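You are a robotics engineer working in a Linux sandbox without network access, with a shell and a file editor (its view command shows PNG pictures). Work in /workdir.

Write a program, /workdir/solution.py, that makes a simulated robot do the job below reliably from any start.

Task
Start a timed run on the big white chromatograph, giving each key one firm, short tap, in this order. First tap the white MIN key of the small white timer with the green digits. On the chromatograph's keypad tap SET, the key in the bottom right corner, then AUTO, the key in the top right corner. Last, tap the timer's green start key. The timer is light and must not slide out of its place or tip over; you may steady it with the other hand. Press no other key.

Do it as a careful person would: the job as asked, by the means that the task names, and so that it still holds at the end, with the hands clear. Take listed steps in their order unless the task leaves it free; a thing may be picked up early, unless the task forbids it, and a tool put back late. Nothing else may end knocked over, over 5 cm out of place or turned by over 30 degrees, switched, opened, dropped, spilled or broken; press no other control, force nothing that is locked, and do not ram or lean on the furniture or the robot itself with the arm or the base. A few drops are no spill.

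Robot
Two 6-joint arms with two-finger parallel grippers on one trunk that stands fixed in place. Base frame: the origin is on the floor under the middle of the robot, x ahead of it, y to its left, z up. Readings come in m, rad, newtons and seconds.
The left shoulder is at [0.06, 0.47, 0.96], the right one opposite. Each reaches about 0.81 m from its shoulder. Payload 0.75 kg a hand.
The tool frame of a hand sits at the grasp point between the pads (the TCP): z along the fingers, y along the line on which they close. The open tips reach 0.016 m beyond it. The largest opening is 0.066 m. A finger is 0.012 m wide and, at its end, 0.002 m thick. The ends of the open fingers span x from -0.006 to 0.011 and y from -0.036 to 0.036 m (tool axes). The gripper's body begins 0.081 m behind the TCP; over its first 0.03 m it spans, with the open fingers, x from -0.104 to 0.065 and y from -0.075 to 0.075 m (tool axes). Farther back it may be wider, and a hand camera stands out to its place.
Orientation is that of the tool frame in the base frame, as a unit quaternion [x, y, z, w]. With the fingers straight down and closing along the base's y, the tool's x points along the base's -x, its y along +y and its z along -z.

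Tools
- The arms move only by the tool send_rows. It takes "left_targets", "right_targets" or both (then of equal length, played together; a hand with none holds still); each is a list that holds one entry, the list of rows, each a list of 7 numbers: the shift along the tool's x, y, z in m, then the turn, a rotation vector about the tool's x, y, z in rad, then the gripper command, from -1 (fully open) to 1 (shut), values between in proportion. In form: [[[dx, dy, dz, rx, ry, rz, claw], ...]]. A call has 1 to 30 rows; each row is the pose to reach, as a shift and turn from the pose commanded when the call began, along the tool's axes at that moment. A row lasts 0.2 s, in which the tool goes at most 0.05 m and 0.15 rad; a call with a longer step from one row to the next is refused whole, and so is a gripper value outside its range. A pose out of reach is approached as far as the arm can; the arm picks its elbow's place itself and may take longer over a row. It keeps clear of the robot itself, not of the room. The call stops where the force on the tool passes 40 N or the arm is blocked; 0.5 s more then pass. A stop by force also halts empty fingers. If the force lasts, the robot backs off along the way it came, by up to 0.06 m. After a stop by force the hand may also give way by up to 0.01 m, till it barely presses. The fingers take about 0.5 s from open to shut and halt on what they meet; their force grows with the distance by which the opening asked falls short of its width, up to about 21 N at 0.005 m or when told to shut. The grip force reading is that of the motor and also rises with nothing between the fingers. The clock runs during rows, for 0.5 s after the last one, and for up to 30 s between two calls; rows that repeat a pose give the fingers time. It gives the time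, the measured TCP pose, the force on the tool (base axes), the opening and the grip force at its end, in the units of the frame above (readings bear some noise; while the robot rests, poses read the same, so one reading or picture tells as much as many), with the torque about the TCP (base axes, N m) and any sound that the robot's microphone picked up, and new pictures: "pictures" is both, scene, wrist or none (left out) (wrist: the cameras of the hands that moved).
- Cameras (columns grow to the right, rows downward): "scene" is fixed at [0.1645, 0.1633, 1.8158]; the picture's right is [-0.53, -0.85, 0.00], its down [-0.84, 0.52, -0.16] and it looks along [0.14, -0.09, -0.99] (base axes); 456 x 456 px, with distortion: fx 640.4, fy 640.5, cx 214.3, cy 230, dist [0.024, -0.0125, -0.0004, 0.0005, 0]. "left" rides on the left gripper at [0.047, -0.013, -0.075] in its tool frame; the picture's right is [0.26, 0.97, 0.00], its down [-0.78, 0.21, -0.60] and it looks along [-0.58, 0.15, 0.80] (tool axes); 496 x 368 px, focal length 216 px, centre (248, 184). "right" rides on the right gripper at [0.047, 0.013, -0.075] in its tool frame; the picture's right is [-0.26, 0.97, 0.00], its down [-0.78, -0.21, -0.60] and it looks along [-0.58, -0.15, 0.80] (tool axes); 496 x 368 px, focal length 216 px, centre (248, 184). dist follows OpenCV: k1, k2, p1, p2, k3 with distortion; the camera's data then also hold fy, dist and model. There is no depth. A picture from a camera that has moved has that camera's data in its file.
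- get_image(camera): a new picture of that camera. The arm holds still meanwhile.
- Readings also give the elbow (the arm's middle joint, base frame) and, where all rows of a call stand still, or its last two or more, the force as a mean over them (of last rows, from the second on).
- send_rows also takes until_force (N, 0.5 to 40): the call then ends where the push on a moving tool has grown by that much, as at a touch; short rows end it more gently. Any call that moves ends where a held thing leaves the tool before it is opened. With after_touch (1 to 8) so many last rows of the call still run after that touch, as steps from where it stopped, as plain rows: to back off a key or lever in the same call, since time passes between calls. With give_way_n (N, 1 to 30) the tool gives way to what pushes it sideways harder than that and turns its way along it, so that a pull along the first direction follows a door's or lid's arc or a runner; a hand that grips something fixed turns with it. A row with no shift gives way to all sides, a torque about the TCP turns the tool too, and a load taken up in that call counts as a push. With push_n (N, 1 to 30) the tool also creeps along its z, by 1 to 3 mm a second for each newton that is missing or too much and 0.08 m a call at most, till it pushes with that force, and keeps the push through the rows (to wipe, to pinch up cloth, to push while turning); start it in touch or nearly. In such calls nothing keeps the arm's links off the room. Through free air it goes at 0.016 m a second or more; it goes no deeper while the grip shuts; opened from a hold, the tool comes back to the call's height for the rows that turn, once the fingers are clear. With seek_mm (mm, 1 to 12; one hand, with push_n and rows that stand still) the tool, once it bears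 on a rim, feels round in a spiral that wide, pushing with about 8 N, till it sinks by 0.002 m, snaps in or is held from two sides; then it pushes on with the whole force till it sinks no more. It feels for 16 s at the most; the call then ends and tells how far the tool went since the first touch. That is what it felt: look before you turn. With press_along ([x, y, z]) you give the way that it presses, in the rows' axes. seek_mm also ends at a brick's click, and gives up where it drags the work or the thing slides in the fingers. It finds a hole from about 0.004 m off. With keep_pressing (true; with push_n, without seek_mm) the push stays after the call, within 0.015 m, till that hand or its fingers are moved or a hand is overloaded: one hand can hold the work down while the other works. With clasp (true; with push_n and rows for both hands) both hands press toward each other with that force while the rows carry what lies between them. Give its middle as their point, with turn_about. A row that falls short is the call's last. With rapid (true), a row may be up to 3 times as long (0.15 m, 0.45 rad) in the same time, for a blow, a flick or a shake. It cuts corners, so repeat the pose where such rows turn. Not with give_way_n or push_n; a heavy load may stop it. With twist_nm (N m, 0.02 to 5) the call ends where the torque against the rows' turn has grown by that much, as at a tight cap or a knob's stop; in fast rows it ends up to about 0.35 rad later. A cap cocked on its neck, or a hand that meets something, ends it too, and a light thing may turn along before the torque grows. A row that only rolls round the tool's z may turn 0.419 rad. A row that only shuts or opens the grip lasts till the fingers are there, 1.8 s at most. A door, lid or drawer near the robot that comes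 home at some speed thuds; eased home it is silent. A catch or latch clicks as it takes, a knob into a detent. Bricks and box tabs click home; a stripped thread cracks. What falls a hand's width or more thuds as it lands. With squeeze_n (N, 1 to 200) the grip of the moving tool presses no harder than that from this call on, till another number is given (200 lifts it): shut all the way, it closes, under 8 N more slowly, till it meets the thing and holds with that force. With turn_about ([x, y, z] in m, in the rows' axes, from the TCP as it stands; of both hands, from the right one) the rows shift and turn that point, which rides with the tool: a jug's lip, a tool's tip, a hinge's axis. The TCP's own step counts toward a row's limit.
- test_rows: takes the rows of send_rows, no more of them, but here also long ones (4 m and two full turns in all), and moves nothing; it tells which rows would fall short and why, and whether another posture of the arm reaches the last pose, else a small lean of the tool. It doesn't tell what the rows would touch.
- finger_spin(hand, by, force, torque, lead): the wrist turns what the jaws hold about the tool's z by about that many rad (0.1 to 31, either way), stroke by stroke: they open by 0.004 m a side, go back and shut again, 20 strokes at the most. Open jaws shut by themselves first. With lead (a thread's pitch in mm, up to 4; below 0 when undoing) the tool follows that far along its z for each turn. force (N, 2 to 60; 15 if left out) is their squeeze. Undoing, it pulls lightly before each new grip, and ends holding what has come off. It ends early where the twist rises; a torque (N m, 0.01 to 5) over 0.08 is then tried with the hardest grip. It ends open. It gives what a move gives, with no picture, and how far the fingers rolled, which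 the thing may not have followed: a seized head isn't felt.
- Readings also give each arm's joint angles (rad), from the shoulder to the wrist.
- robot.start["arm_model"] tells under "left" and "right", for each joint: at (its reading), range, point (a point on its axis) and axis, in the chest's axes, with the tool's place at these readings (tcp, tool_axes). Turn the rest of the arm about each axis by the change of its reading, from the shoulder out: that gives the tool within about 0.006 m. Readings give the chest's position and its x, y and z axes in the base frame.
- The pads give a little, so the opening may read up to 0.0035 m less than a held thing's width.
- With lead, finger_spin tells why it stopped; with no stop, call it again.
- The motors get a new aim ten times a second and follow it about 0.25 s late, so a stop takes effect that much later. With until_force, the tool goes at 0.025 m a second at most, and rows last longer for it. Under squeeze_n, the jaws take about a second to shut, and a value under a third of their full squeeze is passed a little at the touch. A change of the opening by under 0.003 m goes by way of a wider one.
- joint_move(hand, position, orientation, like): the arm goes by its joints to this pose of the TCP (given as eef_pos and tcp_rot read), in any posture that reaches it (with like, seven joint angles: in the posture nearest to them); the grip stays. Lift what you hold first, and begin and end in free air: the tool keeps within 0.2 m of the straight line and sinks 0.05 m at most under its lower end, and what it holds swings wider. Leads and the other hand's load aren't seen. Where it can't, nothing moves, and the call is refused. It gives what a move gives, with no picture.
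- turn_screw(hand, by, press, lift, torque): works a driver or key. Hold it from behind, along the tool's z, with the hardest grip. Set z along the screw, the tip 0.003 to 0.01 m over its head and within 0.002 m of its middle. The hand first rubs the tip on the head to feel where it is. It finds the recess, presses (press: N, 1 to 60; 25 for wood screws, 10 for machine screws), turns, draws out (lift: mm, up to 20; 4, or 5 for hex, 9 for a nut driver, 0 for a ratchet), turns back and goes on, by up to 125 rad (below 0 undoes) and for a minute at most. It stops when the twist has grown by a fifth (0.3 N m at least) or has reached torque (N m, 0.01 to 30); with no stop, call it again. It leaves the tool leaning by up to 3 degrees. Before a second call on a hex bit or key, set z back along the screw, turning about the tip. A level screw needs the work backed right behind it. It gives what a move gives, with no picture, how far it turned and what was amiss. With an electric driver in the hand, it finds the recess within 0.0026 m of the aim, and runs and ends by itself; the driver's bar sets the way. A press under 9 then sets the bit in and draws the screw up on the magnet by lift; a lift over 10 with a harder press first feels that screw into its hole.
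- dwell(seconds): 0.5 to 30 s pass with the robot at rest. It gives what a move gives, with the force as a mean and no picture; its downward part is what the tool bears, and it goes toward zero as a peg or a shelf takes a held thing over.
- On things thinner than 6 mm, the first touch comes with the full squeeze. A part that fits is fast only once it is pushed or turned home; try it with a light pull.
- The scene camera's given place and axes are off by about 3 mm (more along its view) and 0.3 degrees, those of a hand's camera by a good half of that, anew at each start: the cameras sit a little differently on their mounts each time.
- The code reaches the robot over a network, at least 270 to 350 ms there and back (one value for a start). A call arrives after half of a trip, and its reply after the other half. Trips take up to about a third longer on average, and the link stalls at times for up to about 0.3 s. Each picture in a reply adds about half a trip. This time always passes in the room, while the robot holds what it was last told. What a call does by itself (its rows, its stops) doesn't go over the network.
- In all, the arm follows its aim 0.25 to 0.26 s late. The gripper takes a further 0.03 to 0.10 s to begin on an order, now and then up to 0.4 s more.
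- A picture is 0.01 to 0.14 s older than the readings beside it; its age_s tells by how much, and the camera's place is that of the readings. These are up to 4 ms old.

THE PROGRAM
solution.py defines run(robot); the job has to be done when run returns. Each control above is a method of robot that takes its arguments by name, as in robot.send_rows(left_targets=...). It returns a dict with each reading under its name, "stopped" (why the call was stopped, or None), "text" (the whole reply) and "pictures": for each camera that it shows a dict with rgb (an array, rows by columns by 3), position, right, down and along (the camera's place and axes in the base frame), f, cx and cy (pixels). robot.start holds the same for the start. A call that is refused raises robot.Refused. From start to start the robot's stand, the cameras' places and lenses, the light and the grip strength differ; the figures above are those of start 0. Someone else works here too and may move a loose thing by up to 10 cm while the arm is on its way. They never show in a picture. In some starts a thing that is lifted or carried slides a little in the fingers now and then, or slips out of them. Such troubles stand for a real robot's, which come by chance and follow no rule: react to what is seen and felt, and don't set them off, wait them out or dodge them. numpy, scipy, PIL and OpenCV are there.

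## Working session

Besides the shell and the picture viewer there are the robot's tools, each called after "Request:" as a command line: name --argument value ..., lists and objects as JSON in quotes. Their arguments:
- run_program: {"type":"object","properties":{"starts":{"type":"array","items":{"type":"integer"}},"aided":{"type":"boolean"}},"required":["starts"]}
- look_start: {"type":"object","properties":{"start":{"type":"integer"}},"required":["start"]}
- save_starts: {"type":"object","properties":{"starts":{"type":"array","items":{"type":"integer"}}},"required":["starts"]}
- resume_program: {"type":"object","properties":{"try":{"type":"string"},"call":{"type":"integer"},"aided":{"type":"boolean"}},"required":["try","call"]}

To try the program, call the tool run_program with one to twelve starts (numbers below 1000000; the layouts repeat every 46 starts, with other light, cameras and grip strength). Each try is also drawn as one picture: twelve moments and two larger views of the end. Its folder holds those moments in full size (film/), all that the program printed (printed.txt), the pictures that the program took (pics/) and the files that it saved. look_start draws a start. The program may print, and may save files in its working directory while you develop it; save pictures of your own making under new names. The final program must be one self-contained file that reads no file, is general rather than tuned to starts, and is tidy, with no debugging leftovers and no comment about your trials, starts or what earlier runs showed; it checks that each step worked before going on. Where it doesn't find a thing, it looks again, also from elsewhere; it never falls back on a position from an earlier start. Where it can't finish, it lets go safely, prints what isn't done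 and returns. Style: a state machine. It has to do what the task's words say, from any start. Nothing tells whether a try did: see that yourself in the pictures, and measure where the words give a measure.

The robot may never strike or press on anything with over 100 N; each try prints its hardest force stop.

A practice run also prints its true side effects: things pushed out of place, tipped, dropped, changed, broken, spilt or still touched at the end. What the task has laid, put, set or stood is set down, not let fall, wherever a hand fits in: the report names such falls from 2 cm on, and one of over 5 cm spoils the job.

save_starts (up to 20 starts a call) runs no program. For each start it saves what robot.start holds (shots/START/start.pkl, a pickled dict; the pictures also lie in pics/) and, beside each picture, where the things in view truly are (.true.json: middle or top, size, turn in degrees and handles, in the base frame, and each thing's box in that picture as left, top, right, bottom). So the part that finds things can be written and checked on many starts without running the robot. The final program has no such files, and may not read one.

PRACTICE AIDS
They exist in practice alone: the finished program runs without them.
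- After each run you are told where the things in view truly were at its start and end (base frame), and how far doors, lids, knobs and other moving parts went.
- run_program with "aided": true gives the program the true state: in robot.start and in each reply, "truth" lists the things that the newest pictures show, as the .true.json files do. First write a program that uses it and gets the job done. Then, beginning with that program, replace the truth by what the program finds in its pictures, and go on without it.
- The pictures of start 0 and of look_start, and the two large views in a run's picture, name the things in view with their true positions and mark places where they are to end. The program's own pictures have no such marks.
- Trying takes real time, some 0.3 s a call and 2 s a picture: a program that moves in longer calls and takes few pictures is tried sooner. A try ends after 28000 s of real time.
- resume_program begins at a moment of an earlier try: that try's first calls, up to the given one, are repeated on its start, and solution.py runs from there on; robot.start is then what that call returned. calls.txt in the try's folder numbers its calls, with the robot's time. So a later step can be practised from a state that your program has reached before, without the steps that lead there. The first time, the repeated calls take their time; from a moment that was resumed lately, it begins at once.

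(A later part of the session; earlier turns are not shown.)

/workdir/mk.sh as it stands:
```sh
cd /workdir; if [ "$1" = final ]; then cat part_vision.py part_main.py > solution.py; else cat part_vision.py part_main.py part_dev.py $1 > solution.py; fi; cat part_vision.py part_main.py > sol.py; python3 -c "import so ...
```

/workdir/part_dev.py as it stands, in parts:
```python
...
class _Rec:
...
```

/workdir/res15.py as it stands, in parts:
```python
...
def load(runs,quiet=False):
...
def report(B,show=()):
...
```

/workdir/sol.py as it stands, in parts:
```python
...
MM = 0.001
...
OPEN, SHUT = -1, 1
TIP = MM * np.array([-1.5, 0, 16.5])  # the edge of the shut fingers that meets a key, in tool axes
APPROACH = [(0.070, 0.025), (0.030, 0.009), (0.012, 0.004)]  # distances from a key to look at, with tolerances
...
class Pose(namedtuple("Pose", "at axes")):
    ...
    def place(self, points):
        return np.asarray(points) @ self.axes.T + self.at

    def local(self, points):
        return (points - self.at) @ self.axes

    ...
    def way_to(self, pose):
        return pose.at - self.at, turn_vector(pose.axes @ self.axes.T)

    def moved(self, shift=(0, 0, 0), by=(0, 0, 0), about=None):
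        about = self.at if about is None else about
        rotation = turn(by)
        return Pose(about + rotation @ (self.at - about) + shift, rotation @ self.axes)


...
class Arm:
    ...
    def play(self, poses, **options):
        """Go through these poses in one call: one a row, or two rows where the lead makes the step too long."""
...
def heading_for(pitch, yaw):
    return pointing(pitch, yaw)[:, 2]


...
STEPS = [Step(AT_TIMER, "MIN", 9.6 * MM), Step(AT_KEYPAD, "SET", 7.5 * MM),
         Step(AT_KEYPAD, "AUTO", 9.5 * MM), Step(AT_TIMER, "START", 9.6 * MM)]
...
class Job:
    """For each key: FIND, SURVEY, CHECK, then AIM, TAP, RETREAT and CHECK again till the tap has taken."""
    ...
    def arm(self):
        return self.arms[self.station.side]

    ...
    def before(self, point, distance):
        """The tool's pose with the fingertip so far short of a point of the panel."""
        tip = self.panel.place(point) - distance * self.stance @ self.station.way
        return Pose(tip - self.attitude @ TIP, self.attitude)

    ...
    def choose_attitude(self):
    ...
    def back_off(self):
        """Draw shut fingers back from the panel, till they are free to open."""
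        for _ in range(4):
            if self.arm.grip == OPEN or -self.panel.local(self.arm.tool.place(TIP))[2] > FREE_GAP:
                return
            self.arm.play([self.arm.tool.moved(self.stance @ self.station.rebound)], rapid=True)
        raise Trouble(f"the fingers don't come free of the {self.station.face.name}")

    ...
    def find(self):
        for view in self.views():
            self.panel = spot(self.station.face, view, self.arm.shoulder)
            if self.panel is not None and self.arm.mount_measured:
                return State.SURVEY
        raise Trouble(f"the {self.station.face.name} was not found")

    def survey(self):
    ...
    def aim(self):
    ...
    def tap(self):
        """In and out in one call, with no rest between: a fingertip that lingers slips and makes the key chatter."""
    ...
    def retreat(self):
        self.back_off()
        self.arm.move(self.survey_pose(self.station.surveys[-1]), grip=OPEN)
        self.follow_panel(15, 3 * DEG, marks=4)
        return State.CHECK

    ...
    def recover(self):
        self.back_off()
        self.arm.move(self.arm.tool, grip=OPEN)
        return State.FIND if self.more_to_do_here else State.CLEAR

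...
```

Request:
run_program --starts '[101,102,103,104,105,106]' --aided true

```text
start 101: the program ran to its end; ended at 872 s after 470 calls; force stops 1, the hardest at 40 N; side effects: none; picture: runs/043_start101/film.png
truly, at the start (base frame, m): timer min key middle [0.501, 0.0, 0.738], slid to -0.0 (shut 0.0, open 0.002); set key on the white chromatograph middle [0.432, 0.188, 0.837], slid to -0.0 (shut 0.0, open 0.002); auto key on the white chromatograph middle [0.432, 0.188, 1.017], slid to -0.0 (shut 0.0, open 0.002); timer start key middle [0.501, -0.03, 0.738], slid to -0.0 (shut 0.0, open 0.002); start key on the white chromatograph middle [0.432, 0.28, 1.017], slid to -0.0 (shut 0.0, open 0.002); stop key on the white chromatograph middle [0.432, 0.234, 1.017], slid to -0.0 (shut 0.0, open 0.002); wash vial middle [0.505, 0.2, 1.223], turned -91.0 degrees; heat key on the white chromatograph middle [0.432, 0.28, 0.981], slid to -0.0 (shut 0.0, open 0.002); cool key on the white chromatograph middle [0.432, 0.234, 0.981], slid to -0.0 (shut 0.0, open 0.002); sampler carousel middle [0.54, 0.235, 1.214], turned to 0.0 degrees (shut 0.0, open 360.0); disc tray middle [0.502, -0.573, 1.04], slid to 0.0 (shut 0.0, open 0.145); ignite key on the white chromatograph middle [0.432, 0.188, 0.981], slid to -0.0 (shut 0.0, open 0.002); seven key on the white chromatograph middle [0.432, 0.28, 0.945], slid to -0.0 (shut 0.0, open 0.002); eight key on the white chromatograph middle [0.432, 0.234, 0.945], slid to -0.0 (shut 0.0, open 0.002); nine key on the white chromatograph middle [0.432, 0.188, 0.945], slid to -0.0 (shut 0.0, open 0.002); wash vial middle [0.575, 0.2, 1.223], turned -104.0 degrees
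truly, at the end (base frame, m): timer min key middle [0.511, 0.01, 0.738], slid to -0.0 (shut 0.0, open 0.002); set key on the white chromatograph middle [0.432, 0.188, 0.837], slid to -0.0 (shut 0.0, open 0.002); auto key on the white chromatograph middle [0.432, 0.188, 1.017], slid to -0.0 (shut 0.0, open 0.002); timer start key middle [0.508, -0.02, 0.738], slid to -0.0 (shut 0.0, open 0.002); timer clear key middle [0.505, -0.05, 0.738], slid to -0.0 (shut 0.0, open 0.002); bench timer middle [0.532, -0.022, 0.737], turned -96.0 degrees; space key on the keyboard middle [0.606, -0.059, 0.728], slid to -0.0 (shut 0.0, open 0.003); left fn key on the keyboard middle [0.61, 0.051, 0.728], slid to -0.0 (shut 0.0, open 0.003); v key on the keyboard middle [0.628, -0.024, 0.728], slid to -0.0 (shut 0.0, open 0.003); c key on the keyboard middle [0.629, -0.004, 0.728], slid to -0.0 (shut 0.0, open 0.003); b key on the keyboard middle [0.627, -0.045, 0.728], slid to -0.0 (shut 0.0, open 0.003); x key on the keyboard middle [0.629, 0.017, 0.728], slid to -0.0 (shut 0.0, open 0.003); n key on the keyboard middle [0.627, -0.065, 0.728], slid to -0.0 (shut 0.0, open 0.003); left ctrl key on the keyboard middle [0.611, 0.079, 0.728], slid to -0.0 (shut 0.0, open 0.003); z key on the keyboard middle [0.63, 0.037, 0.728], slid to -0.0 (shut 0.0, open 0.003); m key on the keyboard middle [0.626, -0.086, 0.728], slid to -0.0 (shut 0.0, open 0.003)
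truly, parts that move: timer min key slides from 0 (shut) to 2 (open) mm: -0 at the start, -0 to 0.4 on the way, -0 at the end; set key on the white chromatograph slides from 0 (shut) to 2 (open) mm: -0 at the start, -0 to -0 on the way, -0 at the end; auto key on the white chromatograph slides from 0 (shut) to 2 (open) mm: -0 at the start, -0 to -0 on the way, -0 at the end; timer start key slides from 0 (shut) to 2 (open) mm: -0 at the start, -0 to -0 on the way, -0 at the end; start key on the white chromatograph slides from 0 (shut) to 2 (open) mm: -0 at the start, -0 to -0 on the way, -0 at the end; stop key on the white chromatograph slides from 0 (shut) to 2 (open) mm: -0 at the start, -0 to -0 on the way, -0 at the end; heat key on the white chromatograph slides from 0 (shut) to 2 (open) mm: -0 at the start, -0 to -0 on the way, -0 at the end; cool key on the white chromatograph slides from 0 (shut) to 2 (open) mm: -0 at the start, -0 to -0 on the way, -0 at the end

start 102: the program ran to its end; ended at 868 s after 463 calls; force stops 1, the hardest at 40 N; side effects: none; picture: runs/043_start102/film.png
truly, at the start (base frame, m): timer min key middle [0.551, -0.05, 0.738], slid to -0.0 (shut 0.0, open 0.002); set key on the white chromatograph middle [0.482, 0.138, 0.837], slid to -0.0 (shut 0.0, open 0.002); auto key on the white chromatograph middle [0.482, 0.138, 1.017], slid to -0.0 (shut 0.0, open 0.002); timer start key middle [0.551, -0.08, 0.738], slid to -0.0 (shut 0.0, open 0.002); stop key on the white chromatograph middle [0.482, 0.184, 1.017], slid to -0.0 (shut 0.0, open 0.002); start key on the white chromatograph middle [0.482, 0.23, 1.017], slid to -0.0 (shut 0.0, open 0.002); cool key on the white chromatograph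 middle [0.482, 0.184, 0.981], slid to -0.0 (shut 0.0, open 0.002); ignite key on the white chromatograph middle [0.482, 0.138, 0.981], slid to -0.0 (shut 0.0, open 0.002); heat key on the white chromatograph middle [0.482, 0.23, 0.981], slid to -0.0 (shut 0.0, open 0.002); eight key on the white chromatograph middle [0.482, 0.184, 0.945], slid to -0.0 (shut 0.0, open 0.002); nine key on the white chromatograph middle [0.482, 0.138, 0.945], slid to -0.0 (shut 0.0, open 0.002); seven key on the white chromatograph middle [0.482, 0.23, 0.945], slid to -0.0 (shut 0.0, open 0.002); wash vial middle [0.555, 0.15, 1.223], turned -91.0 degrees; five key on the white chromatograph middle [0.482, 0.184, 0.909], slid to -0.0 (shut 0.0, open 0.002); six key on the white chromatograph middle [0.482, 0.138, 0.909], slid to -0.0 (shut 0.0, open 0.002); four key on the white chromatograph middle [0.482, 0.23, 0.909], slid to -0.0 (shut 0.0, open 0.002)
truly, at the end (base frame, m): timer min key middle [0.563, -0.04, 0.738], slid to -0.0 (shut 0.0, open 0.002); set key on the white chromatograph middle [0.482, 0.138, 0.837], slid to -0.0 (shut 0.0, open 0.002); auto key on the white chromatograph middle [0.482, 0.138, 1.017], slid to -0.0 (shut 0.0, open 0.002); timer start key middle [0.56, -0.07, 0.738], slid to -0.0 (shut 0.0, open 0.002); timer clear key middle [0.558, -0.1, 0.738], slid to -0.0 (shut 0.0, open 0.002); bench timer middle [0.584, -0.072, 0.737], turned -95.0 degrees; left alt key on the keyboard middle [0.661, -0.024, 0.728], slid to -0.0 (shut 0.0, open 0.003); space key on the keyboard middle [0.658, -0.109, 0.728], slid to -0.0 (shut 0.0, open 0.003); left fn key on the keyboard middle [0.662, 0.001, 0.728], slid to -0.0 (shut 0.0, open 0.003); c key on the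 keyboard middle [0.68, -0.053, 0.728], slid to -0.0 (shut 0.0, open 0.003); v key on the keyboard middle [0.679, -0.074, 0.728], slid to -0.0 (shut 0.0, open 0.003); x key on the keyboard middle [0.681, -0.033, 0.728], slid to -0.0 (shut 0.0, open 0.003); b key on the keyboard middle [0.679, -0.094, 0.728], slid to -0.0 (shut 0.0, open 0.003); left ctrl key on the keyboard middle [0.663, 0.029, 0.728], slid to -0.0 (shut 0.0, open 0.003); z key on the keyboard middle [0.682, -0.012, 0.728], slid to -0.0 (shut 0.0, open 0.003); n key on the keyboard middle [0.678, -0.115, 0.728], slid to -0.0 (shut 0.0, open 0.003)
truly, parts that move: timer min key slides from 0 (shut) to 2 (open) mm: -0 at the start, -0 to 0.4 on the way, -0 at the end; set key on the white chromatograph slides from 0 (shut) to 2 (open) mm: -0 at the start, -0 to -0 on the way, -0 at the end; auto key on the white chromatograph slides from 0 (shut) to 2 (open) mm: -0 at the start, -0 to -0 on the way, -0 at the end; timer start key slides from 0 (shut) to 2 (open) mm: -0 at the start, -0 to -0 on the way, -0 at the end; stop key on the white chromatograph slides from 0 (shut) to 2 (open) mm: -0 at the start, -0 to -0 on the way, -0 at the end; start key on the white chromatograph slides from 0 (shut) to 2 (open) mm: -0 at the start, -0 to -0 on the way, -0 at the end; cool key on the white chromatograph slides from 0 (shut) to 2 (open) mm: -0 at the start, -0 to -0 on the way, -0 at the end; ignite key on the white chromatograph slides from 0 (shut) to 2 (open) mm: -0 at the start, -0 to -0 on the way, -0 at the end

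start 103: the program ran to its end; ended at 841 s after 462 calls; force stops 0; side effects: none; picture: runs/043_start103/film.png
truly, at the start (base frame, m): timer min key middle [0.501, -0.05, 0.738], slid to -0.0 (shut 0.0, open 0.002); set key on the white chromatograph middle [0.432, 0.138, 0.837], slid to -0.0 (shut 0.0, open 0.002); auto key on the white chromatograph middle [0.432, 0.138, 1.017], slid to -0.0 (shut 0.0, open 0.002); timer start key middle [0.501, -0.08, 0.738], slid to -0.0 (shut 0.0, open 0.002); stop key on the white chromatograph middle [0.432, 0.184, 1.017], slid to -0.0 (shut 0.0, open 0.002); start key on the white chromatograph middle [0.432, 0.23, 1.017], slid to -0.0 (shut 0.0, open 0.002); cool key on the white chromatograph middle [0.432, 0.184, 0.981], slid to -0.0 (shut 0.0, open 0.002); ignite key on the white chromatograph middle [0.432, 0.138, 0.981], slid to -0.0 (shut 0.0, open 0.002); heat key on the white chromatograph middle [0.432, 0.23, 0.981], slid to -0.0 (shut 0.0, open 0.002); eight key on the white chromatograph middle [0.432, 0.184, 0.945], slid to -0.0 (shut 0.0, open 0.002); nine key on the white chromatograph middle [0.432, 0.138, 0.945], slid to -0.0 (shut 0.0, open 0.002); wash vial middle [0.505, 0.15, 1.223], turned -91.0 degrees; seven key on the white chromatograph middle [0.432, 0.23, 0.945], slid to -0.0 (shut 0.0, open 0.002); five key on the white chromatograph middle [0.432, 0.184, 0.909], slid to -0.0 (shut 0.0, open 0.002); six key on the white chromatograph middle [0.432, 0.138, 0.909], slid to -0.0 (shut 0.0, open 0.002); sampler carousel middle [0.54, 0.185, 1.214], turned to 0.0 degrees (shut 0.0, open 360.0)
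truly, at the end (base frame, m): timer min key middle [0.51, -0.045, 0.738], slid to -0.0 (shut 0.0, open 0.002); set key on the white chromatograph middle [0.432, 0.138, 0.837], slid to -0.0 (shut 0.0, open 0.002); auto key on the white chromatograph middle [0.432, 0.138, 1.017], slid to -0.0 (shut 0.0, open 0.002); timer start key middle [0.509, -0.075, 0.738], slid to -0.0 (shut 0.0, open 0.002); timer clear key middle [0.508, -0.105, 0.738], slid to -0.0 (shut 0.0, open 0.002); bench timer middle [0.533, -0.076, 0.737], turned -92.0 degrees; stop key on the white chromatograph middle [0.432, 0.184, 1.017], slid to -0.0 (shut 0.0, open 0.002); start key on the white chromatograph middle [0.432, 0.23, 1.017], slid to -0.0 (shut 0.0, open 0.002); space key on the keyboard middle [0.605, -0.11, 0.728], slid to -0.0 (shut 0.0, open 0.003); left alt key on the keyboard middle [0.608, -0.025, 0.728], slid to -0.0 (shut 0.0, open 0.003); left fn key on the keyboard middle [0.608, 0.0, 0.728], slid to -0.0 (shut 0.0, open 0.003); v key on the keyboard middle [0.627, -0.074, 0.728], slid to -0.0 (shut 0.0, open 0.003); cool key on the white chromatograph middle [0.432, 0.184, 0.981], slid to -0.0 (shut 0.0, open 0.002); c key on the keyboard middle [0.627, -0.054, 0.728], slid to -0.0 (shut 0.0, open 0.003); ignite key on the white chromatograph middle [0.432, 0.138, 0.981], slid to -0.0 (shut 0.0, open 0.002); b key on the keyboard middle [0.626, -0.095, 0.728], slid to -0.0 (shut 0.0, open 0.003)
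truly, parts that move: timer min key slides from 0 (shut) to 2 (open) mm: -0 at the start, -0 to -0 on the way, -0 at the end; set key on the white chromatograph slides from 0 (shut) to 2 (open) mm: -0 at the start, -0 to -0 on the way, -0 at the end; auto key on the white chromatograph slides from 0 (shut) to 2 (open) mm: -0 at the start, -0 to -0 on the way, -0 at the end; timer start key slides from 0 (shut) to 2 (open) mm: -0 at the start, -0 to -0 on the way, -0 at the end; stop key on the white chromatograph slides from 0 (shut) to 2 (open) mm: -0 at the start, -0 to -0 on the way, -0 at the end; start key on the white chromatograph slides from 0 (shut) to 2 (open) mm: -0 at the start, -0 to -0 on the way, -0 at the end; cool key on the white chromatograph slides from 0 (shut) to 2 (open) mm: -0 at the start, -0 to -0 on the way, -0 at the end; ignite key on the white chromatograph slides from 0 (shut) to 2 (open) mm: -0 at the start, -0 to -0 on the way, -0 at the end

start 104: the program ran to its end; ended at 894 s after 463 calls; force stops 0; side effects: none; picture: runs/043_start104/film.png
truly, at the start (base frame, m): timer min key middle [0.501, 0.0, 0.738], slid to -0.0 (shut 0.0, open 0.002); set key on the white chromatograph middle [0.432, 0.188, 0.837], slid to -0.0 (shut 0.0, open 0.002); auto key on the white chromatograph middle [0.432, 0.188, 1.017], slid to -0.0 (shut 0.0, open 0.002); timer start key middle [0.501, -0.03, 0.738], slid to -0.0 (shut 0.0, open 0.002); stop key on the white chromatograph middle [0.432, 0.234, 1.017], slid to -0.0 (shut 0.0, open 0.002); start key on the white chromatograph middle [0.432, 0.28, 1.017], slid to -0.0 (shut 0.0, open 0.002); cool key on the white chromatograph middle [0.432, 0.234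, 0.981], slid to -0.0 (shut 0.0, open 0.002); ignite key on the white chromatograph middle [0.432, 0.188, 0.981], slid to -0.0 (shut 0.0, open 0.002); heat key on the white chromatograph middle [0.432, 0.28, 0.981], slid to -0.0 (shut 0.0, open 0.002); eight key on the white chromatograph middle [0.432, 0.234, 0.945], slid to -0.0 (shut 0.0, open 0.002); nine key on the white chromatograph middle [0.432, 0.188, 0.945], slid to -0.0 (shut 0.0, open 0.002); seven key on the white chromatograph middle [0.432, 0.28, 0.945], slid to -0.0 (shut 0.0, open 0.002); wash vial middle [0.505, 0.2, 1.223], turned -91.0 degrees; disc tray middle [0.502, -0.573, 1.04], slid to 0.0 (shut 0.0, open 0.145); five key on the white chromatograph middle [0.432, 0.234, 0.909], slid to -0.0 (shut 0.0, open 0.002); six key on the white chromatograph middle [0.432, 0.188, 0.909], slid to -0.0 (shut 0.0, open 0.002)
truly, at the end (base frame, m): timer min key middle [0.507, 0.001, 0.738], slid to -0.0 (shut 0.0, open 0.002); set key on the white chromatograph middle [0.432, 0.188, 0.837], slid to -0.0 (shut 0.0, open 0.002); auto key on the white chromatograph middle [0.432, 0.188, 1.017], slid to -0.0 (shut 0.0, open 0.002); timer start key middle [0.505, -0.029, 0.738], slid to -0.0 (shut 0.0, open 0.002); timer clear key middle [0.504, -0.059, 0.738], slid to -0.0 (shut 0.0, open 0.002); bench timer middle [0.529, -0.03, 0.737], turned -92.0 degrees; space key on the keyboard middle [0.602, -0.06, 0.728], slid to -0.0 (shut 0.0, open 0.003); stop key on the white chromatograph middle [0.432, 0.234, 1.017], slid to -0.0 (shut 0.0, open 0.002); start key on the white chromatograph middle [0.432, 0.28, 1.017], slid to -0.0 (shut 0.0, open 0.002); left fn key on the keyboard middle [0.605, 0.05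, 0.728], slid to -0.0 (shut 0.0, open 0.003); v key on the keyboard middle [0.623, -0.025, 0.728], slid to -0.0 (shut 0.0, open 0.003); b key on the keyboard middle [0.623, -0.046, 0.728], slid to -0.0 (shut 0.0, open 0.003); c key on the keyboard middle [0.624, -0.005, 0.728], slid to -0.0 (shut 0.0, open 0.003); n key on the keyboard middle [0.623, -0.066, 0.728], slid to -0.0 (shut 0.0, open 0.003); x key on the keyboard middle [0.624, 0.016, 0.728], slid to -0.0 (shut 0.0, open 0.003); m key on the keyboard middle [0.622, -0.087, 0.728], slid to -0.0 (shut 0.0, open 0.003)
truly, parts that move: timer min key slides from 0 (shut) to 2 (open) mm: -0 at the start, -0 to -0 on the way, -0 at the end; set key on the white chromatograph slides from 0 (shut) to 2 (open) mm: -0 at the start, -0 to -0 on the way, -0 at the end; auto key on the white chromatograph slides from 0 (shut) to 2 (open) mm: -0 at the start, -0 to -0 on the way, -0 at the end; timer start key slides from 0 (shut) to 2 (open) mm: -0 at the start, -0 to -0 on the way, -0 at the end; stop key on the white chromatograph slides from 0 (shut) to 2 (open) mm: -0 at the start, -0 to -0 on the way, -0 at the end; start key on the white chromatograph slides from 0 (shut) to 2 (open) mm: -0 at the start, -0 to -0 on the way, -0 at the end; cool key on the white chromatograph slides from 0 (shut) to 2 (open) mm: -0 at the start, -0 to -0 on the way, -0 at the end; ignite key on the white chromatograph slides from 0 (shut) to 2 (open) mm: -0 at the start, -0 to -0 on the way, -0 at the end

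start 105: the program ran to its end; ended at 853 s after 472 calls; force stops 2, the hardest at 40 N; side effects: none; picture: runs/043_start105/film.png
truly, at the start (base frame, m): timer min key middle [0.551, -0.05, 0.738], slid to -0.0 (shut 0.0, open 0.002); set key on the white chromatograph middle [0.482, 0.138, 0.837], slid to -0.0 (shut 0.0, open 0.002); auto key on the white chromatograph middle [0.482, 0.138, 1.017], slid to -0.0 (shut 0.0, open 0.002); timer start key middle [0.551, -0.08, 0.738], slid to -0.0 (shut 0.0, open 0.002); stop key on the white chromatograph middle [0.482, 0.184, 1.017], slid to -0.0 (shut 0.0, open 0.002); start key on the white chromatograph middle [0.482, 0.23, 1.017], slid to -0.0 (shut 0.0, open 0.002); cool key on the white chromatograph middle [0.482, 0.184, 0.981], slid to -0.0 (shut 0.0, open 0.002); heat key on the white chromatograph middle [0.482, 0.23, 0.981], slid to -0.0 (shut 0.0, open 0.002); ignite key on the white chromatograph middle [0.482, 0.138, 0.981], slid to -0.0 (shut 0.0, open 0.002); eight key on the white chromatograph middle [0.482, 0.184, 0.945], slid to -0.0 (shut 0.0, open 0.002); seven key on the white chromatograph middle [0.482, 0.23, 0.945], slid to -0.0 (shut 0.0, open 0.002); nine key on the white chromatograph middle [0.482, 0.138, 0.945], slid to -0.0 (shut 0.0, open 0.002); wash vial middle [0.555, 0.15, 1.223], turned -91.0 degrees; five key on the white chromatograph middle [0.482, 0.184, 0.909], slid to -0.0 (shut 0.0, open 0.002); four key on the white chromatograph middle [0.482, 0.23, 0.909], slid to -0.0 (shut 0.0, open 0.002); six key on the white chromatograph middle [0.482, 0.138, 0.909], slid to -0.0 (shut 0.0, open 0.002)
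truly, at the end (base frame, m): timer min key middle [0.559, -0.05, 0.738], slid to -0.0 (shut 0.0, open 0.002); set key on the white chromatograph middle [0.482, 0.138, 0.837], slid to -0.0 (shut 0.0, open 0.002); auto key on the white chromatograph middle [0.482, 0.138, 1.017], slid to -0.0 (shut 0.0, open 0.002); timer start key middle [0.558, -0.08, 0.738], slid to -0.0 (shut 0.0, open 0.002); timer clear key middle [0.557, -0.11, 0.738], slid to -0.0 (shut 0.0, open 0.002); bench timer middle [0.582, -0.08, 0.737], turned -91.0 degrees; space key on the keyboard middle [0.654, -0.11, 0.728], slid to -0.0 (shut 0.0, open 0.003); left alt key on the keyboard middle [0.656, -0.026, 0.728], slid to -0.0 (shut 0.0, open 0.003); left fn key on the keyboard middle [0.657, 0.0, 0.728], slid to -0.0 (shut 0.0, open 0.003); v key on the keyboard middle [0.675, -0.075, 0.728], slid to -0.0 (shut 0.0, open 0.003); b key on the keyboard middle [0.675, -0.095, 0.728], slid to -0.0 (shut 0.0, open 0.003); c key on the keyboard middle [0.676, -0.054, 0.728], slid to -0.0 (shut 0.0, open 0.003); n key on the keyboard middle [0.674, -0.116, 0.728], slid to -0.0 (shut 0.0, open 0.003); x key on the keyboard middle [0.676, -0.034, 0.728], slid to -0.0 (shut 0.0, open 0.003); m key on the keyboard middle [0.674, -0.136, 0.728], slid to -0.0 (shut 0.0, open 0.003); z key on the keyboard middle [0.677, -0.013, 0.728], slid to -0.0 (shut 0.0, open 0.003)
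truly, parts that move: timer min key slides from 0 (shut) to 2 (open) mm: -0 at the start, -0 to 1.1 on the way, -0 at the end; set key on the white chromatograph slides from 0 (shut) to 2 (open) mm: -0 at the start, -0 to -0 on the way, -0 at the end; auto key on the white chromatograph slides from 0 (shut) to 2 (open) mm: -0 at the start, -0 to -0 on the way, -0 at the end; timer start key slides from 0 (shut) to 2 (open) mm: -0 at the start, -0 to -0 on the way, -0 at the end; stop key on the white chromatograph slides from 0 (shut) to 2 (open) mm: -0 at the start, -0 to -0 on the way, -0 at the end; start key on the white chromatograph slides from 0 (shut) to 2 (open) mm: -0 at the start, -0 to -0 on the way, -0 at the end; cool key on the white chromatograph slides from 0 (shut) to 2 (open) mm: -0 at the start, -0 to -0 on the way, -0 at the end; heat key on the white chromatograph slides from 0 (shut) to 2 (open) mm: -0 at the start, -0 to -0 on the way, -0 at the end

start 106: the program ran to its end; ended at 874 s after 462 calls; force stops 0; side effects: none; picture: runs/043_start106/film.png
truly, at the start (base frame, m): timer min key middle [0.501, -0.05, 0.738], slid to -0.0 (shut 0.0, open 0.002); set key on the white chromatograph middle [0.432, 0.138, 0.837], slid to -0.0 (shut 0.0, open 0.002); auto key on the white chromatograph middle [0.432, 0.138, 1.017], slid to -0.0 (shut 0.0, open 0.002); timer start key middle [0.501, -0.08, 0.738], slid to -0.0 (shut 0.0, open 0.002); stop key on the white chromatograph middle [0.432, 0.184, 1.017], slid to -0.0 (shut 0.0, open 0.002); start key on the white chromatograph middle [0.432, 0.23, 1.017], slid to -0.0 (shut 0.0, open 0.002); cool key on the white chromatograph middle [0.432, 0.184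, 0.981], slid to -0.0 (shut 0.0, open 0.002); heat key on the white chromatograph middle [0.432, 0.23, 0.981], slid to -0.0 (shut 0.0, open 0.002); ignite key on the white chromatograph middle [0.432, 0.138, 0.981], slid to -0.0 (shut 0.0, open 0.002); eight key on the white chromatograph middle [0.432, 0.184, 0.945], slid to -0.0 (shut 0.0, open 0.002); seven key on the white chromatograph middle [0.432, 0.23, 0.945], slid to -0.0 (shut 0.0, open 0.002); nine key on the white chromatograph middle [0.432, 0.138, 0.945], slid to -0.0 (shut 0.0, open 0.002); five key on the white chromatograph middle [0.432, 0.184, 0.909], slid to -0.0 (shut 0.0, open 0.002); four key on the white chromatograph middle [0.432, 0.23, 0.909], slid to -0.0 (shut 0.0, open 0.002); six key on the white chromatograph middle [0.432, 0.138, 0.909], slid to -0.0 (shut 0.0, open 0.002); sampler carousel middle [0.54, 0.185, 1.214], turned to 0.0 degrees (shut 0.0, open 360.0)
truly, at the end (base frame, m): timer min key middle [0.509, -0.047, 0.738], slid to -0.0 (shut 0.0, open 0.002); set key on the white chromatograph middle [0.432, 0.138, 0.837], slid to -0.0 (shut 0.0, open 0.002); auto key on the white chromatograph middle [0.432, 0.138, 1.017], slid to -0.0 (shut 0.0, open 0.002); timer start key middle [0.507, -0.077, 0.738], slid to -0.0 (shut 0.0, open 0.002); timer clear key middle [0.505, -0.107, 0.738], slid to -0.0 (shut 0.0, open 0.002); bench timer middle [0.531, -0.078, 0.737], turned -93.0 degrees; space key on the keyboard middle [0.604, -0.11, 0.728], slid to -0.0 (shut 0.0, open 0.003); left alt key on the keyboard middle [0.606, -0.025, 0.728], slid to -0.0 (shut 0.0, open 0.003); stop key on the white chromatograph middle [0.432, 0.184, 1.017], slid to -0.0 (shut 0.0, open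 0.002); start key on the white chromatograph middle [0.432, 0.23, 1.017], slid to -0.0 (shut 0.0, open 0.002); left fn key on the keyboard middle [0.607, 0.0, 0.728], slid to -0.0 (shut 0.0, open 0.003); v key on the keyboard middle [0.626, -0.075, 0.728], slid to -0.0 (shut 0.0, open 0.003); c key on the keyboard middle [0.626, -0.054, 0.728], slid to -0.0 (shut 0.0, open 0.003); b key on the keyboard middle [0.625, -0.095, 0.728], slid to -0.0 (shut 0.0, open 0.003); x key on the keyboard middle [0.627, -0.034, 0.728], slid to -0.0 (shut 0.0, open 0.003); n key on the keyboard middle [0.625, -0.116, 0.728], slid to -0.0 (shut 0.0, open 0.003)
truly, parts that move: timer min key slides from 0 (shut) to 2 (open) mm: -0 at the start, -0 to -0 on the way, -0 at the end; set key on the white chromatograph slides from 0 (shut) to 2 (open) mm: -0 at the start, -0 to -0 on the way, -0 at the end; auto key on the white chromatograph slides from 0 (shut) to 2 (open) mm: -0 at the start, -0 to -0 on the way, -0 at the end; timer start key slides from 0 (shut) to 2 (open) mm: -0 at the start, -0 to -0 on the way, -0 at the end; stop key on the white chromatograph slides from 0 (shut) to 2 (open) mm: -0 at the start, -0 to -0 on the way, -0 at the end; start key on the white chromatograph slides from 0 (shut) to 2 (open) mm: -0 at the start, -0 to -0 on the way, -0 at the end; cool key on the white chromatograph slides from 0 (shut) to 2 (open) mm: -0 at the start, -0 to -0 on the way, -0 at the end; heat key on the white chromatograph slides from 0 (shut) to 2 (open) mm: -0 at the start, -0 to -0 on the way, -0 at the end
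```

```bash
cd /workdir; sh mk.sh final; python3 res15.py 043 step dd depth ol n
```

```text
043_start101 clicks [ 0 72 20] counts [ 0 90  2] stops 1 errs 0 drift [10. 10.  7. 10.]
043_start102 clicks [ 0 87  4  0  1] counts [ 0 91  1] stops 1 errs 0 drift [12. 10.  9. 10.]
043_start103 clicks [ 1 84  7] counts [ 0 92] stops 0 errs 0 drift [9. 5. 8. 5.]
043_start104 clicks [ 2 76 14] counts [ 0 90  2] stops 0 errs 0 drift [6. 1. 4. 1.]
043_start105 clicks [ 9 72 10  1] counts [ 6 85  1] stops 2 errs 0 drift [8. 0. 7. 0.]
043_start106 clicks [ 1 87  4] counts [ 0 91  1] stops 0 errs 0 drift [8. 3. 6. 3.]
noclick 13/552 0:-5.17 pitch:-0.03 yaw:+0.01 roll:-0.19 way:-0.40 wy:-0.30 dd:-1.58 depth:-0.48 step:+0.54 ow:+0.47 oy:-0.17 ol:+0.13 n:-0.08 se 0.32
2click 61/552 0:-2.12 pitch:+0.07 yaw:-0.11 roll:-0.15 way:+0.14 wy:+0.06 dd:+0.05 depth:-0.06 step:-0.11 ow:-0.07 oy:-0.03 ol:-0.03 n:-0.01 se 0.14
stop 4/552 0:-7.70 pitch:-0.67 yaw:-0.62 roll:+1.03 way:-0.85 wy:+1.36 dd:+1.27 depth:+0.33 step:-0.49 ow:+0.89 oy:+0.03 ol:+0.02 n:-0.61 se 0.72
miss 6/552 0:-7.12 pitch:-0.47 yaw:-0.18 roll:-0.39 way:-0.94 wy:-0.58 dd:-2.10 depth:-0.65 step:+0.70 ow:+1.09 oy:-0.02 ol:+0.19 n:+0.28 se 0.52
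2count 7/552 0:-5.06 pitch:+0.77 yaw:-0.01 roll:+0.03 way:+0.72 wy:-0.45 dd:+0.49 depth:+0.01 step:-0.33 ow:-0.40 oy:-0.17 ol:+0.16 n:+0.18 se 0.43
  dd -2.5: z9 c13 s0 m5 d0 | -2.0: z3 c9 s0 m1 d1 | -1.6: z1 c15 s1 m0 d1 | -1.1: z0 c11 s1 m0 d4 | -0.6: z0 c13 s2 m0 d1
  depth 8.8: z6 c12 s1 m3 d0 | 10.1: z2 c15 s0 m1 d3 | 10.8: z3 c14 s1 m1 d1 | 11.5: z2 c13 s1 m1 d3 | 12.6: z0 c7 s1 m0 d0
  step 10.7: z3 c15 s1 m2 d2 | 12.3: z1 c12 s1 m0 d1 | 14.0: z4 c12 s1 m1 d3 | 15.5: z2 c15 s0 m2 d1 | 17.1: z3 c7 s1 m1 d0
  ol 55.8: z2 c12 s0 m1 d1 | 59.3: z1 c10 s1 m0 d2 | 61.9: z5 c12 s2 m2 d0 | 64.8: z2 c15 s1 m2 d3 | 68.7: z3 c12 s0 m1 d1
  n 9.0: z3 c14 s2 m0 d0 | 27.0: z2 c12 s1 m2 d1 | 45.5: z4 c12 s0 m2 d3 | 64.0: z3 c12 s0 m2 d2 | 82.0: z1 c14 s1 m0 d1
[((0, 0, 0), 6), ((0, 1, 0), 7), ((1, 1, 0), 474), ((1, 2, 0), 4), ((2, 1, 0), 54), ((2, 1, 1), 2), ((2, 2, 0), 3), ((3, 1, 1), 1), ((4, 1, 1), 1)]
```

```bash
cd /workdir; for f in x11 x12 x13 x14; do echo "== $f"; cat $f.py | cut -c1-260; done; cat res13.py | cut -c1-250; ls runs | cut -d_ -f1 | uniq -c | awk '{printf "%s:%s ",$2,$1}'
```

```text
== x11

def _hook(j,r):
    G=globals();mode={1645:0,2017:1,360:2,1865:3}[int(abs(r.start['pictures']['scene']['position'][0])*1e4)]
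    if mode==0:
        sp=G['spot'];n={}
        def spot2(face,*a):
            n[face]=n.get(face,0)+1;p=sp(face,*a)
            if n[face]<=2+len(j.station.lookouts):
                r.short.append('-' if p is None else str((p.at*1000).round().astype(int).tolist()));return None
            return p
        G['spot']=spot2
    if mode in (1,2):
        shifts=[[0,-.09,0],[-.05,-.03,0],[0,-.03,0]] if mode==1 else [[-.08,0,0],[0,.06,0],[0,.03,0]]
        fp=j.follow_panel;cnt=[0]
        def fp2(reach,sway,marks):
            fp(reach,sway,marks)
            if j.station is AT_TIMER and marks==2 and shifts:
                cnt[0]+=1
                if cnt[0] in (1,2,4): j.panel=j.panel.moved(shifts.pop(0));r.short.append('moved')
        j.follow_panel=fp2
        if mode==2: j.steps=[s._replace(depth=s.depth-4.5*MM) for s in j.steps]
    if mode==3:
        j.steps=[s._replace(depth=s.depth+8*MM) for s in j.steps]
== x12

def _hook(j,r):
    rng=np.random.default_rng(int(abs(r.start['pictures']['scene']['position'][0])*1e6))
    j.steps=[STEPS[0]]*60
    res=[];aim=j.aim;P={}
    def am():
        P.update(mode=len(res)%2,way=rng.uniform(45,68),F=rng.uniform(1.5,7),s=rng.uniform(1,4),N=int(rng.integers(4,8)))
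        j.station=AT_TIMER._replace(way=heading_for(P['way'],-4))
        j.steps=[s._replace(station=j.station) for s in j.steps]
        return aim()
    def tp():
        j.attitude=j.arm.tool.axes;a=j.arm;t0=r.log[-1][2]['time'];f0=r.log[-1][2]['right_contact_force']
        back=.022*unit(j.stance@j.station.rebound)
        if P['mode']:
            ps=[j.before(j.key,d*MM) for d in np.arange(8,-9,-P['s'])]
            o=a.play(ps+[ps[-1].moved(back)],until_force=P['F'],after_touch=1)
        else:
            p=j.before(j.key,8*MM)
            o=a.play([p]*P['N']+[p.moved(back),p.moved(2*back)],push_n=P['F'],press_along=((j.stance@j.station.way)@a.tool.axes).tolist())
        j.taps+=1
        res.append(dict(P=dict(P),c=(o.get('heard') or '').count('click'),stop=o['stopped'],text=o['text'],dt=o['time']-t0,f0=f0,tip=(j.panel.local(a.tool.place(TIP))-j.key)/MM));del r.log[20:-1];return State.RETREAT
    def tk():
        res[-1].update(d=read_digit(j.arm.view,j.panel,MINUTES),at=([t for t in r.log[-1][2].get('truth') or [] if t['name']=='timer min key'] or [{}])[0].get('centre'));_pk.dump(res,open('res.pkl','wb'));r.short.clear();return True
    j.give_up=lambda:State.DONE;j.tap=tp;j.tap_took=tk;j.aim=am;del APPROACH[0]
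== x13

def run(robot):
    r=_Rec(robot);res=[];G=globals()
    rng=np.random.default_rng(int(abs(robot.start['pictures']['scene']['position'][0])*1e6));U=rng.uniform
    j=Job(r);FULL=list(APPROACH)
    def once(step,P,first):
        j.station=step.station._replace(attitudes=[(P['pitch'],P['yaw'],P['roll'])],way=heading_for(P['way'],P['wy']),rebound=-P['ol']*MM*heading_for(P['ow'],P['oy']))
        j.steps=[step._replace(station=j.station,depth=P['depth']*MM)];G['PRESS_STEP']=P['step']*MM;j.taps=0
        j.choose_attitude()
        if not first:
            a=j.arm;b=a.tool;g=j.before(j.key,.06);sh,by=b.way_to(g);n=int(max(np.linalg.norm(by)/.08,np.linalg.norm(sh)/.02))+1;a.grip=SHUT
            a.play([b.moved(sh*k/n,by*k/n) for k in range(1,n+1)]+[g]*3)
        APPROACH[:]=FULL if first else FULL[1:]
        j.aim();tip=(j.panel.local(j.arm.tool.place(TIP))-j.key)/MM;lean=j.arm.lean.copy();j.tap();o=r.log[-1][2]
        x=dict(k=step.label,P=P,c=(o.get('heard') or '').count('click'),stop=o['stopped'],tip=tip,lean=lean,rows=r.log[-1][1]);res.append(x)
        j.back_off()
        if step.label=='MIN':
            j.retreat();x.update(d=read_digit(j.arm.view,j.panel,MINUTES),at=([t for t in r.log[-1][2].get('truth') or [] if t['name']=='timer min key'] or [{}])[0].get('centre'))
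        del r.log[:-1];_pk.dump(res,open('res.pkl','wb'))
    bad=0
    for step,N in ((STEPS[0],70),(STEPS[1],130)):
        first=True
        for n in range(N):
            try:
                if first: j.station=step.station;j.steps=[step];j.find();j.survey()
                if N==70: P=dict(pitch=U(45,62),yaw=U(2,28),roll=U(-20,20),way=U(62,72),wy=U(-20,0),depth=U(8.5,10),step=6.5,ow=U(62,78),oy=U(-30,-5),ol=U(60,80))
                else: P=dict(pitch=U(8,26),yaw=U(-22,2),roll=U(-5,25),way=U(-6,14),wy=U(-6,12),depth=U(7,9),step=U(5,8),ow=U(0,22),oy=U(-22,4),ol=U(54,76))
                once(step,P,first);first=False
            except Exception as e:
                bad+=1;first=True;res.append(dict(k='err',e=str(e),P=P))
                if bad>25: return
                try: j.recover()
                except Exception: pass
        try: j.retreat();j.clear()
        except Exception: pass
== x14

def run(robot):
    r=_Rec(robot);res=[];G=globals()
    rng=np.random.default_rng(int(abs(robot.start['pictures']['scene']['position'][0])*1e6));U=rng.uniform
    j=Job(r);FULL=list(APPROACH)
    def once(step,P,first):
        j.station=step.station._replace(attitudes=[(P['pitch'],P['yaw'],P['roll'])],way=heading_for(P['way'],P['wy']),rebound=-P['ol']*MM*heading_for(P['ow'],P['oy']))
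        j.steps=[step._replace(station=j.station,depth=P['depth']*MM)];G['PRESS_STEP']=P['step']*MM;j.taps=0
        G['TIP']=MM*np.array([-1.5,0,16.5])
        if 'up' in P:
            n=heading_for(37,0)@pointing(P['pitch'],P['yaw'],P['roll']);P['flat']=n[0]+.375*abs(n[1])
            c=np.array([np.clip(3.3+16*P['flat'],-1,7)+P['up'],0,16.5]);C=np.array([[-1.5,0,16.5],[8.1,3.6,16.5],[8.1,-3.6,16.5]])
            G['TIP']=MM*(c+n*((C@n).max()-c@n))
        j.choose_attitude()
        if not first:
            a=j.arm;b=a.tool;g=j.before(j.key,.06);sh,by=b.way_to(g);n=int(max(np.linalg.norm(by)/.08,np.linalg.norm(sh)/.02))+1;a.grip=SHUT
            a.play([b.moved(sh*k/n,by*k/n) for k in range(1,n+1)]+[g]*3)
        APPROACH[:]=FULL if first else FULL[1:]
        j.aim();tip=(j.panel.local(j.arm.tool.place(TIP))-j.key)/MM;lean=j.arm.lean.copy();j.tap();o=r.log[-1][2]
        x=dict(k=step.label,P=P,c=(o.get('heard') or '').count('click'),stop=o['stopped'],tip=tip,lean=lean,rows=r.log[-1][1]);res.append(x)
        j.back_off()
        if step.label=='MIN':
            j.retreat();x.update(d=read_digit(j.arm.view,j.panel,MINUTES),at=([t for t in r.log[-1][2].get('truth') or [] if t['name']=='timer min key'] or [{}])[0].get('centre'))
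        del r.log[:-1];_pk.dump(res,open('res.pkl','wb'))
    bad=0
    for step,N in ((STEPS[0],150),(STEPS[1],70)):
        first=True
        for n in range(N):
            try:
                if first: j.station=step.station;j.steps=[step];j.find();j.survey()
                if N==150: P=dict(pitch=U(37,53),yaw=U(12,40),roll=U(-22,4),way=U(57,68),wy=U(-20,0),depth=U(8.7,10.2),step=6.5,ow=U(60,76),oy=U(-32,-12),ol=U(60,74),up=U(-2,1))
                else: P=dict(pitch=U(16,22),yaw=U(-10,-4),roll=U(10,18),way=U(-1,6),wy=U(-1,8),depth=U(7.2,8.2),step=6.5,ow=U(4,18),oy=U(-20,-6),ol=U(56,68))
                once(step,P,first);first=False
            except Exception as e:
                bad+=1;first=True;res.append(dict(k='err',e=str(e),P=P))
                if bad>25: return
                try: j.recover()
                except Exception: pass
        try: j.retreat();j.clear()
        except Exception: pass
import pickle,sys,glob,numpy as np,collections
from scipy.optimize import minimize
A=[]
for f in sorted(sum((glob.glob(f'runs/{a}_*/res.pkl') for a in sys.argv[1:]),[])):
    R=pickle.load(open(f,'rb'));T=[r for r in R if 'd' in r];d0=0
    for i,r in enumerate(T):
        nx=T[i+1]['d'] if i+1<len(T) else None
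        if nx is not None and (nx-d0)%10==2 and (r['d']-d0)%10>2: r['d']=(d0+1)%10
        r['inc']=(r['d']-d0)%10;d0=r['d'];r['P']['n']=i
    for r in R: r['run']=f
    S=[r for r in R if r['k']=='SET'];A+=R
    print(f.split('/')[1],'MIN clicks',np.bincount([r['c'] for r in T]),'counts',np.bincount([r['inc'] for r in T]),'stops',sum(bool(r['stop']) for r in T),'SET',np.bincount([r['c'] for r in S]),'stops',sum(bool(r['stop']) for r in S),dict(collection
for k in('MIN','SET'):
    B=[r for r in A if r['k']==k and (k=='SET' or 'inc' in r)]
    if not B: continue
    names=[n for n in B[0]['P'] if np.std([r['P'][n] for r in B])>1e-6];X=np.array([[r['P'][n] for n in names] for r in B]);Z=(X-X.mean(0))/X.std(0)
    def fit(y,m=None):
        m=np.ones(len(y),bool) if m is None else m
        Z1=np.c_[np.ones(m.sum()),Z[m]];y=y[m]
        if y.sum()<4: return '%d/%d '%(y.sum(),len(y))+str(X[m][y].round(1).tolist())
        w=minimize(lambda w:np.sum(np.logaddexp(0,Z1@w)-y*(Z1@w))+.1*w[1:]@w[1:],np.zeros(Z1.shape[1])).x
        p=1/(1+np.exp(-Z1@w));se=np.sqrt(np.diag(np.linalg.inv(Z1.T@(Z1*(p*(1-p))[:,None])+.2*np.eye(len(w)))))
        return '%d/%d '%(y.sum(),len(y))+' '.join(f'{n}:{a:+.2f}' for n,a in zip(['0']+names,w))+' se %.2f'%np.median(se)
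    c=np.array([r['c'] for r in B]);st=np.array([bool(r['stop']) for r in B])
    print(k,'noclick',fit(c==0));print(k,'2click',fit(c>1,c>0));print(k,'stop',fit(st))
    if k=='MIN':
        inc=np.array([r['inc'] for r in B]);print('miss',fit(inc==0));print('2count',fit(inc>1,inc>0))
    for i,n in enumerate(names):
        if n in (('pitch','yaw','roll','way','depth','up','flat') if k=='MIN' else ('way','wy','oy','up','side','depth')):
            q=np.quantile(X[:,i],np.linspace(0,1,6));print(' ',n,' | '.join('%.1f: z%d c%d s%d'%((q[a]+q[a+1])/2,(c[m]==0).sum(),(c[m]>1).sum(),st[m].sum())+(' m%d d%d'%((inc[m]==0).sum(),(inc[m]>1).sum()) if k=='MIN' else '') for a in range(5) for m
print('err',sorted(tuple(round(r['P'][n]) for n in('roll','pitch','yaw')) for r in A if 'e' in r))
print('dbl',sorted(tuple(round(r['P'][n]) for n in('roll','pitch','yaw','way'))+(r['inc'],r['c'],bool(r['stop'])) for r in A if r.get('inc',0)>1))
002:1 003:1 004:1 007:8 008:1 009:1 010:1 011:4 012:3 013:5 014:3 015:3 016:6 017:4 018:4 019:4 020:3 021:6 022:4 023:4 024:12 030:1 031:1 032:2 033:3 034:2 035:6 036:6 037:12 038:2 039:1 040:6 041:6 042:6 043:6 
```

```bash
cd /workdir; python3 res13.py 035 036 | grep -v '^err\|^dbl' | cut -c1-250 | grep -A6 '^SET\|start' | cut -c1-220 | tail -32
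cat > x16.py <<'EOF'

def run(robot):
    r=_Rec(robot);res=[];G=globals()
    rng=np.random.default_rng(int(abs(robot.start['pictures']['scene']['position'][0])*1e6)+_SEED);U=rng.uniform
    j=Job(r);FULL=list(APPROACH)
    def once(step,P,first):
        j.station=step.station._replace(attitudes=[(P['pitch'],P['yaw'],P['roll'])],way=heading_for(P['way'],P['wy']),rebound=-P['ol']*MM*heading_for(P['ow'],P['oy']))
        j.steps=[step._replace(station=j.station,depth=P['depth']*MM)];G['PRESS_STEP']=P['step']*MM;j.taps=0
        j.choose_attitude()
        if not first:
            a=j.arm;b=a.tool;g=j.before(j.key,.06);sh,by=b.way_to(g);n=int(max(np.linalg.norm(by)/.08,np.linalg.norm(sh)/.02))+1;a.grip=SHUT
            a.play([b.moved(sh*k/n,by*k/n) for k in range(1,n+1)]+[g]*3)
        APPROACH[:]=FULL if first else FULL[1:]
        j.aim();tip=(j.panel.local(j.arm.tool.place(TIP))-j.key)/MM;lean=j.arm.lean.copy();j.tap();o=r.log[-1][2]
        x=dict(k=step.label,P=P,c=(o.get('heard') or '').count('click'),heard=o.get('heard'),stop=o['stopped'],tip=tip,lean=lean,rows=r.log[-1][1]);res.append(x)
        j.back_off()
        del r.log[:-1];_pk.dump(res,open('res.pkl','wb'))
    bad=0
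    for step,N in ((STEPS[1],70),(STEPS[2],70)):
        first=True
        for n in range(N):
            P=_draw(U,step.label)
            try:
                if first: j.station=step.station;j.steps=[step];j.find();j.survey()
                once(step,P,first);first=False
            except Exception as e:
                bad+=1;first=True;res.append(dict(k='err',e=str(e),P=P))
                if bad>25: return
                try: j.recover()
                except Exception: pass
        try: j.retreat()
        except Exception: pass
EOF
cat > x16a.py <<'EOF'

_SEED=1
def _draw(U,label):
    step=U(6,20);dd=U(-2.6,0.4);depth={'SET':7.5,'AUTO':9.5}[label]+.36*(step-6.5)+dd
    return dict(pitch=U(18,22),yaw=U(-10,-6),roll=U(11,17),way=U(-2,8),wy=U(-1,7),step=step,dd=dd,depth=depth,ow=U(4,18),oy=U(-18,-6),ol=U(62,76)-depth)
EOF
cat > res16.py <<'EOF'
import pickle,sys,glob,numpy as np
from res15 import report
A=[]
for f in sorted(sum((glob.glob(f'runs/{a}_*/res.pkl') for a in sys.argv[1].split(',')),[])):
    R=pickle.load(open(f,'rb'));A+=R
    print(f.split('/')[1],*[(k,np.bincount([r['c'] for r in R if r['k']==k]).tolist(),sum(bool(r['stop']) for r in R if r['k']==k)) for k in('SET','AUTO')],'errs',sum('e' in r for r in R))
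for k in('SET','AUTO'):
    B=[dict(r,inc=1,P={a:b for a,b in r['P'].items() if a!='depth'}) for r in A if r['k']==k];print('==',k);report(B,sys.argv[2:])
EOF
sh mk.sh "x16.py x16a.py"
```

```text
035_start101 MIN clicks [ 3 34 28  2] counts [ 3 61  3] stops 6 SET [  1 115  12   1] stops 1 {'the timer is not where it was ': 3, "the fingertip doesn't settle i": 1}
035_start105 MIN clicks [ 7 24 27  2] counts [ 1 59] stops 1 SET [  3 119   8] stops 2 {'the timer is not where it was ': 10}
035_start106 MIN clicks [ 2 32 27  1] counts [ 0 61  1] stops 0 SET [  1 116  12   1] stops 1 {'the timer is not where it was ': 8}
035_start107 MIN clicks [ 7 40 18  1] counts [ 3 61  2] stops 1 SET [  1 121   8] stops 1 {'the timer is not where it was ': 4}
035_start108 MIN clicks [ 2 36 28] counts [ 1 64  1] stops 2 SET [  0 120   8   1] stops 1 {'the timer is not where it was ': 4, 'the keypad is not where it was': 1}
035_start109 MIN clicks [ 5 39 22] counts [ 4 61  1] stops 0 SET [  4 113  12   1] stops 1 {'the timer is not where it was ': 4}
036_start101 MIN clicks [ 3 86 56  4  1] counts [52 97  1] stops 1 SET [ 0 70] stops 0 {}
036_start102 MIN clicks [  3 106  41] counts [52 97  1] stops 0 SET [ 0 68  1  1] stops 1 {}
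036_start103 MIN clicks [  4 108  37   1] counts [51 99] stops 0 SET [ 0 68  1  0  1] stops 1 {}
036_start110 MIN clicks [ 9 96 44] counts [50 99] stops 0 SET [ 0 69  0  0  1] stops 1 {'the timer is not where it was ': 1}
036_start111 MIN clicks [27 80 42  1] counts [56 89  5] stops 0 SET [ 0 67  2  0  1] stops 1 {}
036_start112 MIN clicks [ 8 93 49] counts [56 89  5] stops 0 SET [ 0 70] stops 0 {}
MIN noclick 80/1286 0:-3.33 pitch:-0.18 yaw:+0.82 roll:-0.03 way:+0.26 wy:-0.11 depth:-0.93 ow:-0.25 oy:+0.06 ol:+0.18 n:-0.22 se 0.13
MIN 2click 432/1206 0:-0.65 pitch:-0.40 yaw:-0.11 roll:-0.07 way:+0.64 wy:+0.04 depth:-0.06 ow:+0.27 oy:-0.07 ol:-0.04 n:-0.08 se 0.07
MIN stop 11/1286 0:-7.75 pitch:+0.89 yaw:-1.44 roll:+0.76 way:+0.41 wy:-0.04 depth:-0.17 ow:+0.08 oy:+0.86 ol:+0.04 n:+1.11 se 0.36
miss 329/1286 0:-2.73 pitch:+0.02 yaw:+0.09 roll:+0.19 way:+0.11 wy:+0.00 depth:-0.35 ow:-0.18 oy:+0.03 ol:+0.13 n:+3.55 se 0.13
2count 20/957 0:-3.78 pitch:+0.24 yaw:-0.28 roll:+0.29 way:-0.25 wy:-0.12 depth:-0.13 ow:-0.11 oy:-0.05 ol:-0.10 n:+0.68 se 0.23
  pitch 39.2: z24 c109 s0 m100 d4 | 43.5: z17 c76 s0 m79 d5 | 47.2: z11 c78 s2 m61 d1 | 50.5: z9 c87 s1 m63 d2 | 57.0: z19 c84 s8 m27 d8
--
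SET noclick 10/1198 0:-7.80 pitch:-0.52 yaw:+0.31 roll:+0.06 way:-0.84 wy:-0.32 depth:-1.74 step:+1.45 ow:-0.61 oy:-0.02 ol:+0.58 se 0.35
SET 2click 72/1188 0:-3.05 pitch:+0.02 yaw:-0.07 roll:-0.15 way:+0.72 wy:-0.14 depth:+0.23 step:+0.02 ow:-0.07 oy:+0.05 ol:+0.05 se 0.12
SET stop 11/1198 0:-5.09 pitch:+0.28 yaw:-0.19 roll:+0.01 way:-0.17 wy:+0.26 depth:+0.72 step:-0.02 ow:+0.10 oy:+0.22 ol:-0.19 se 0.29
  way -3.3: z7 c13 s3 | 0.7: z0 c5 s2 | 3.2: z0 c5 s3 | 6.1: z2 c6 s1 | 10.9: z1 c43 s2
  wy -3.4: z4 c23 s2 | 0.6: z2 c14 s2 | 3.5: z1 c9 s2 | 6.1: z1 c11 s2 | 9.7: z2 c15 s3
  depth 7.2: z9 c11 s0 | 7.6: z0 c10 s1 | 7.9: z0 c10 s1 | 8.2: z1 c17 s5 | 8.7: z0 c24 s4
  oy -19.5: z3 c15 s3 | -15.1: z1 c12 s2 | -11.1: z0 c8 s0 | -6.6: z3 c20 s1 | -0.0: z3 c17 s5
```

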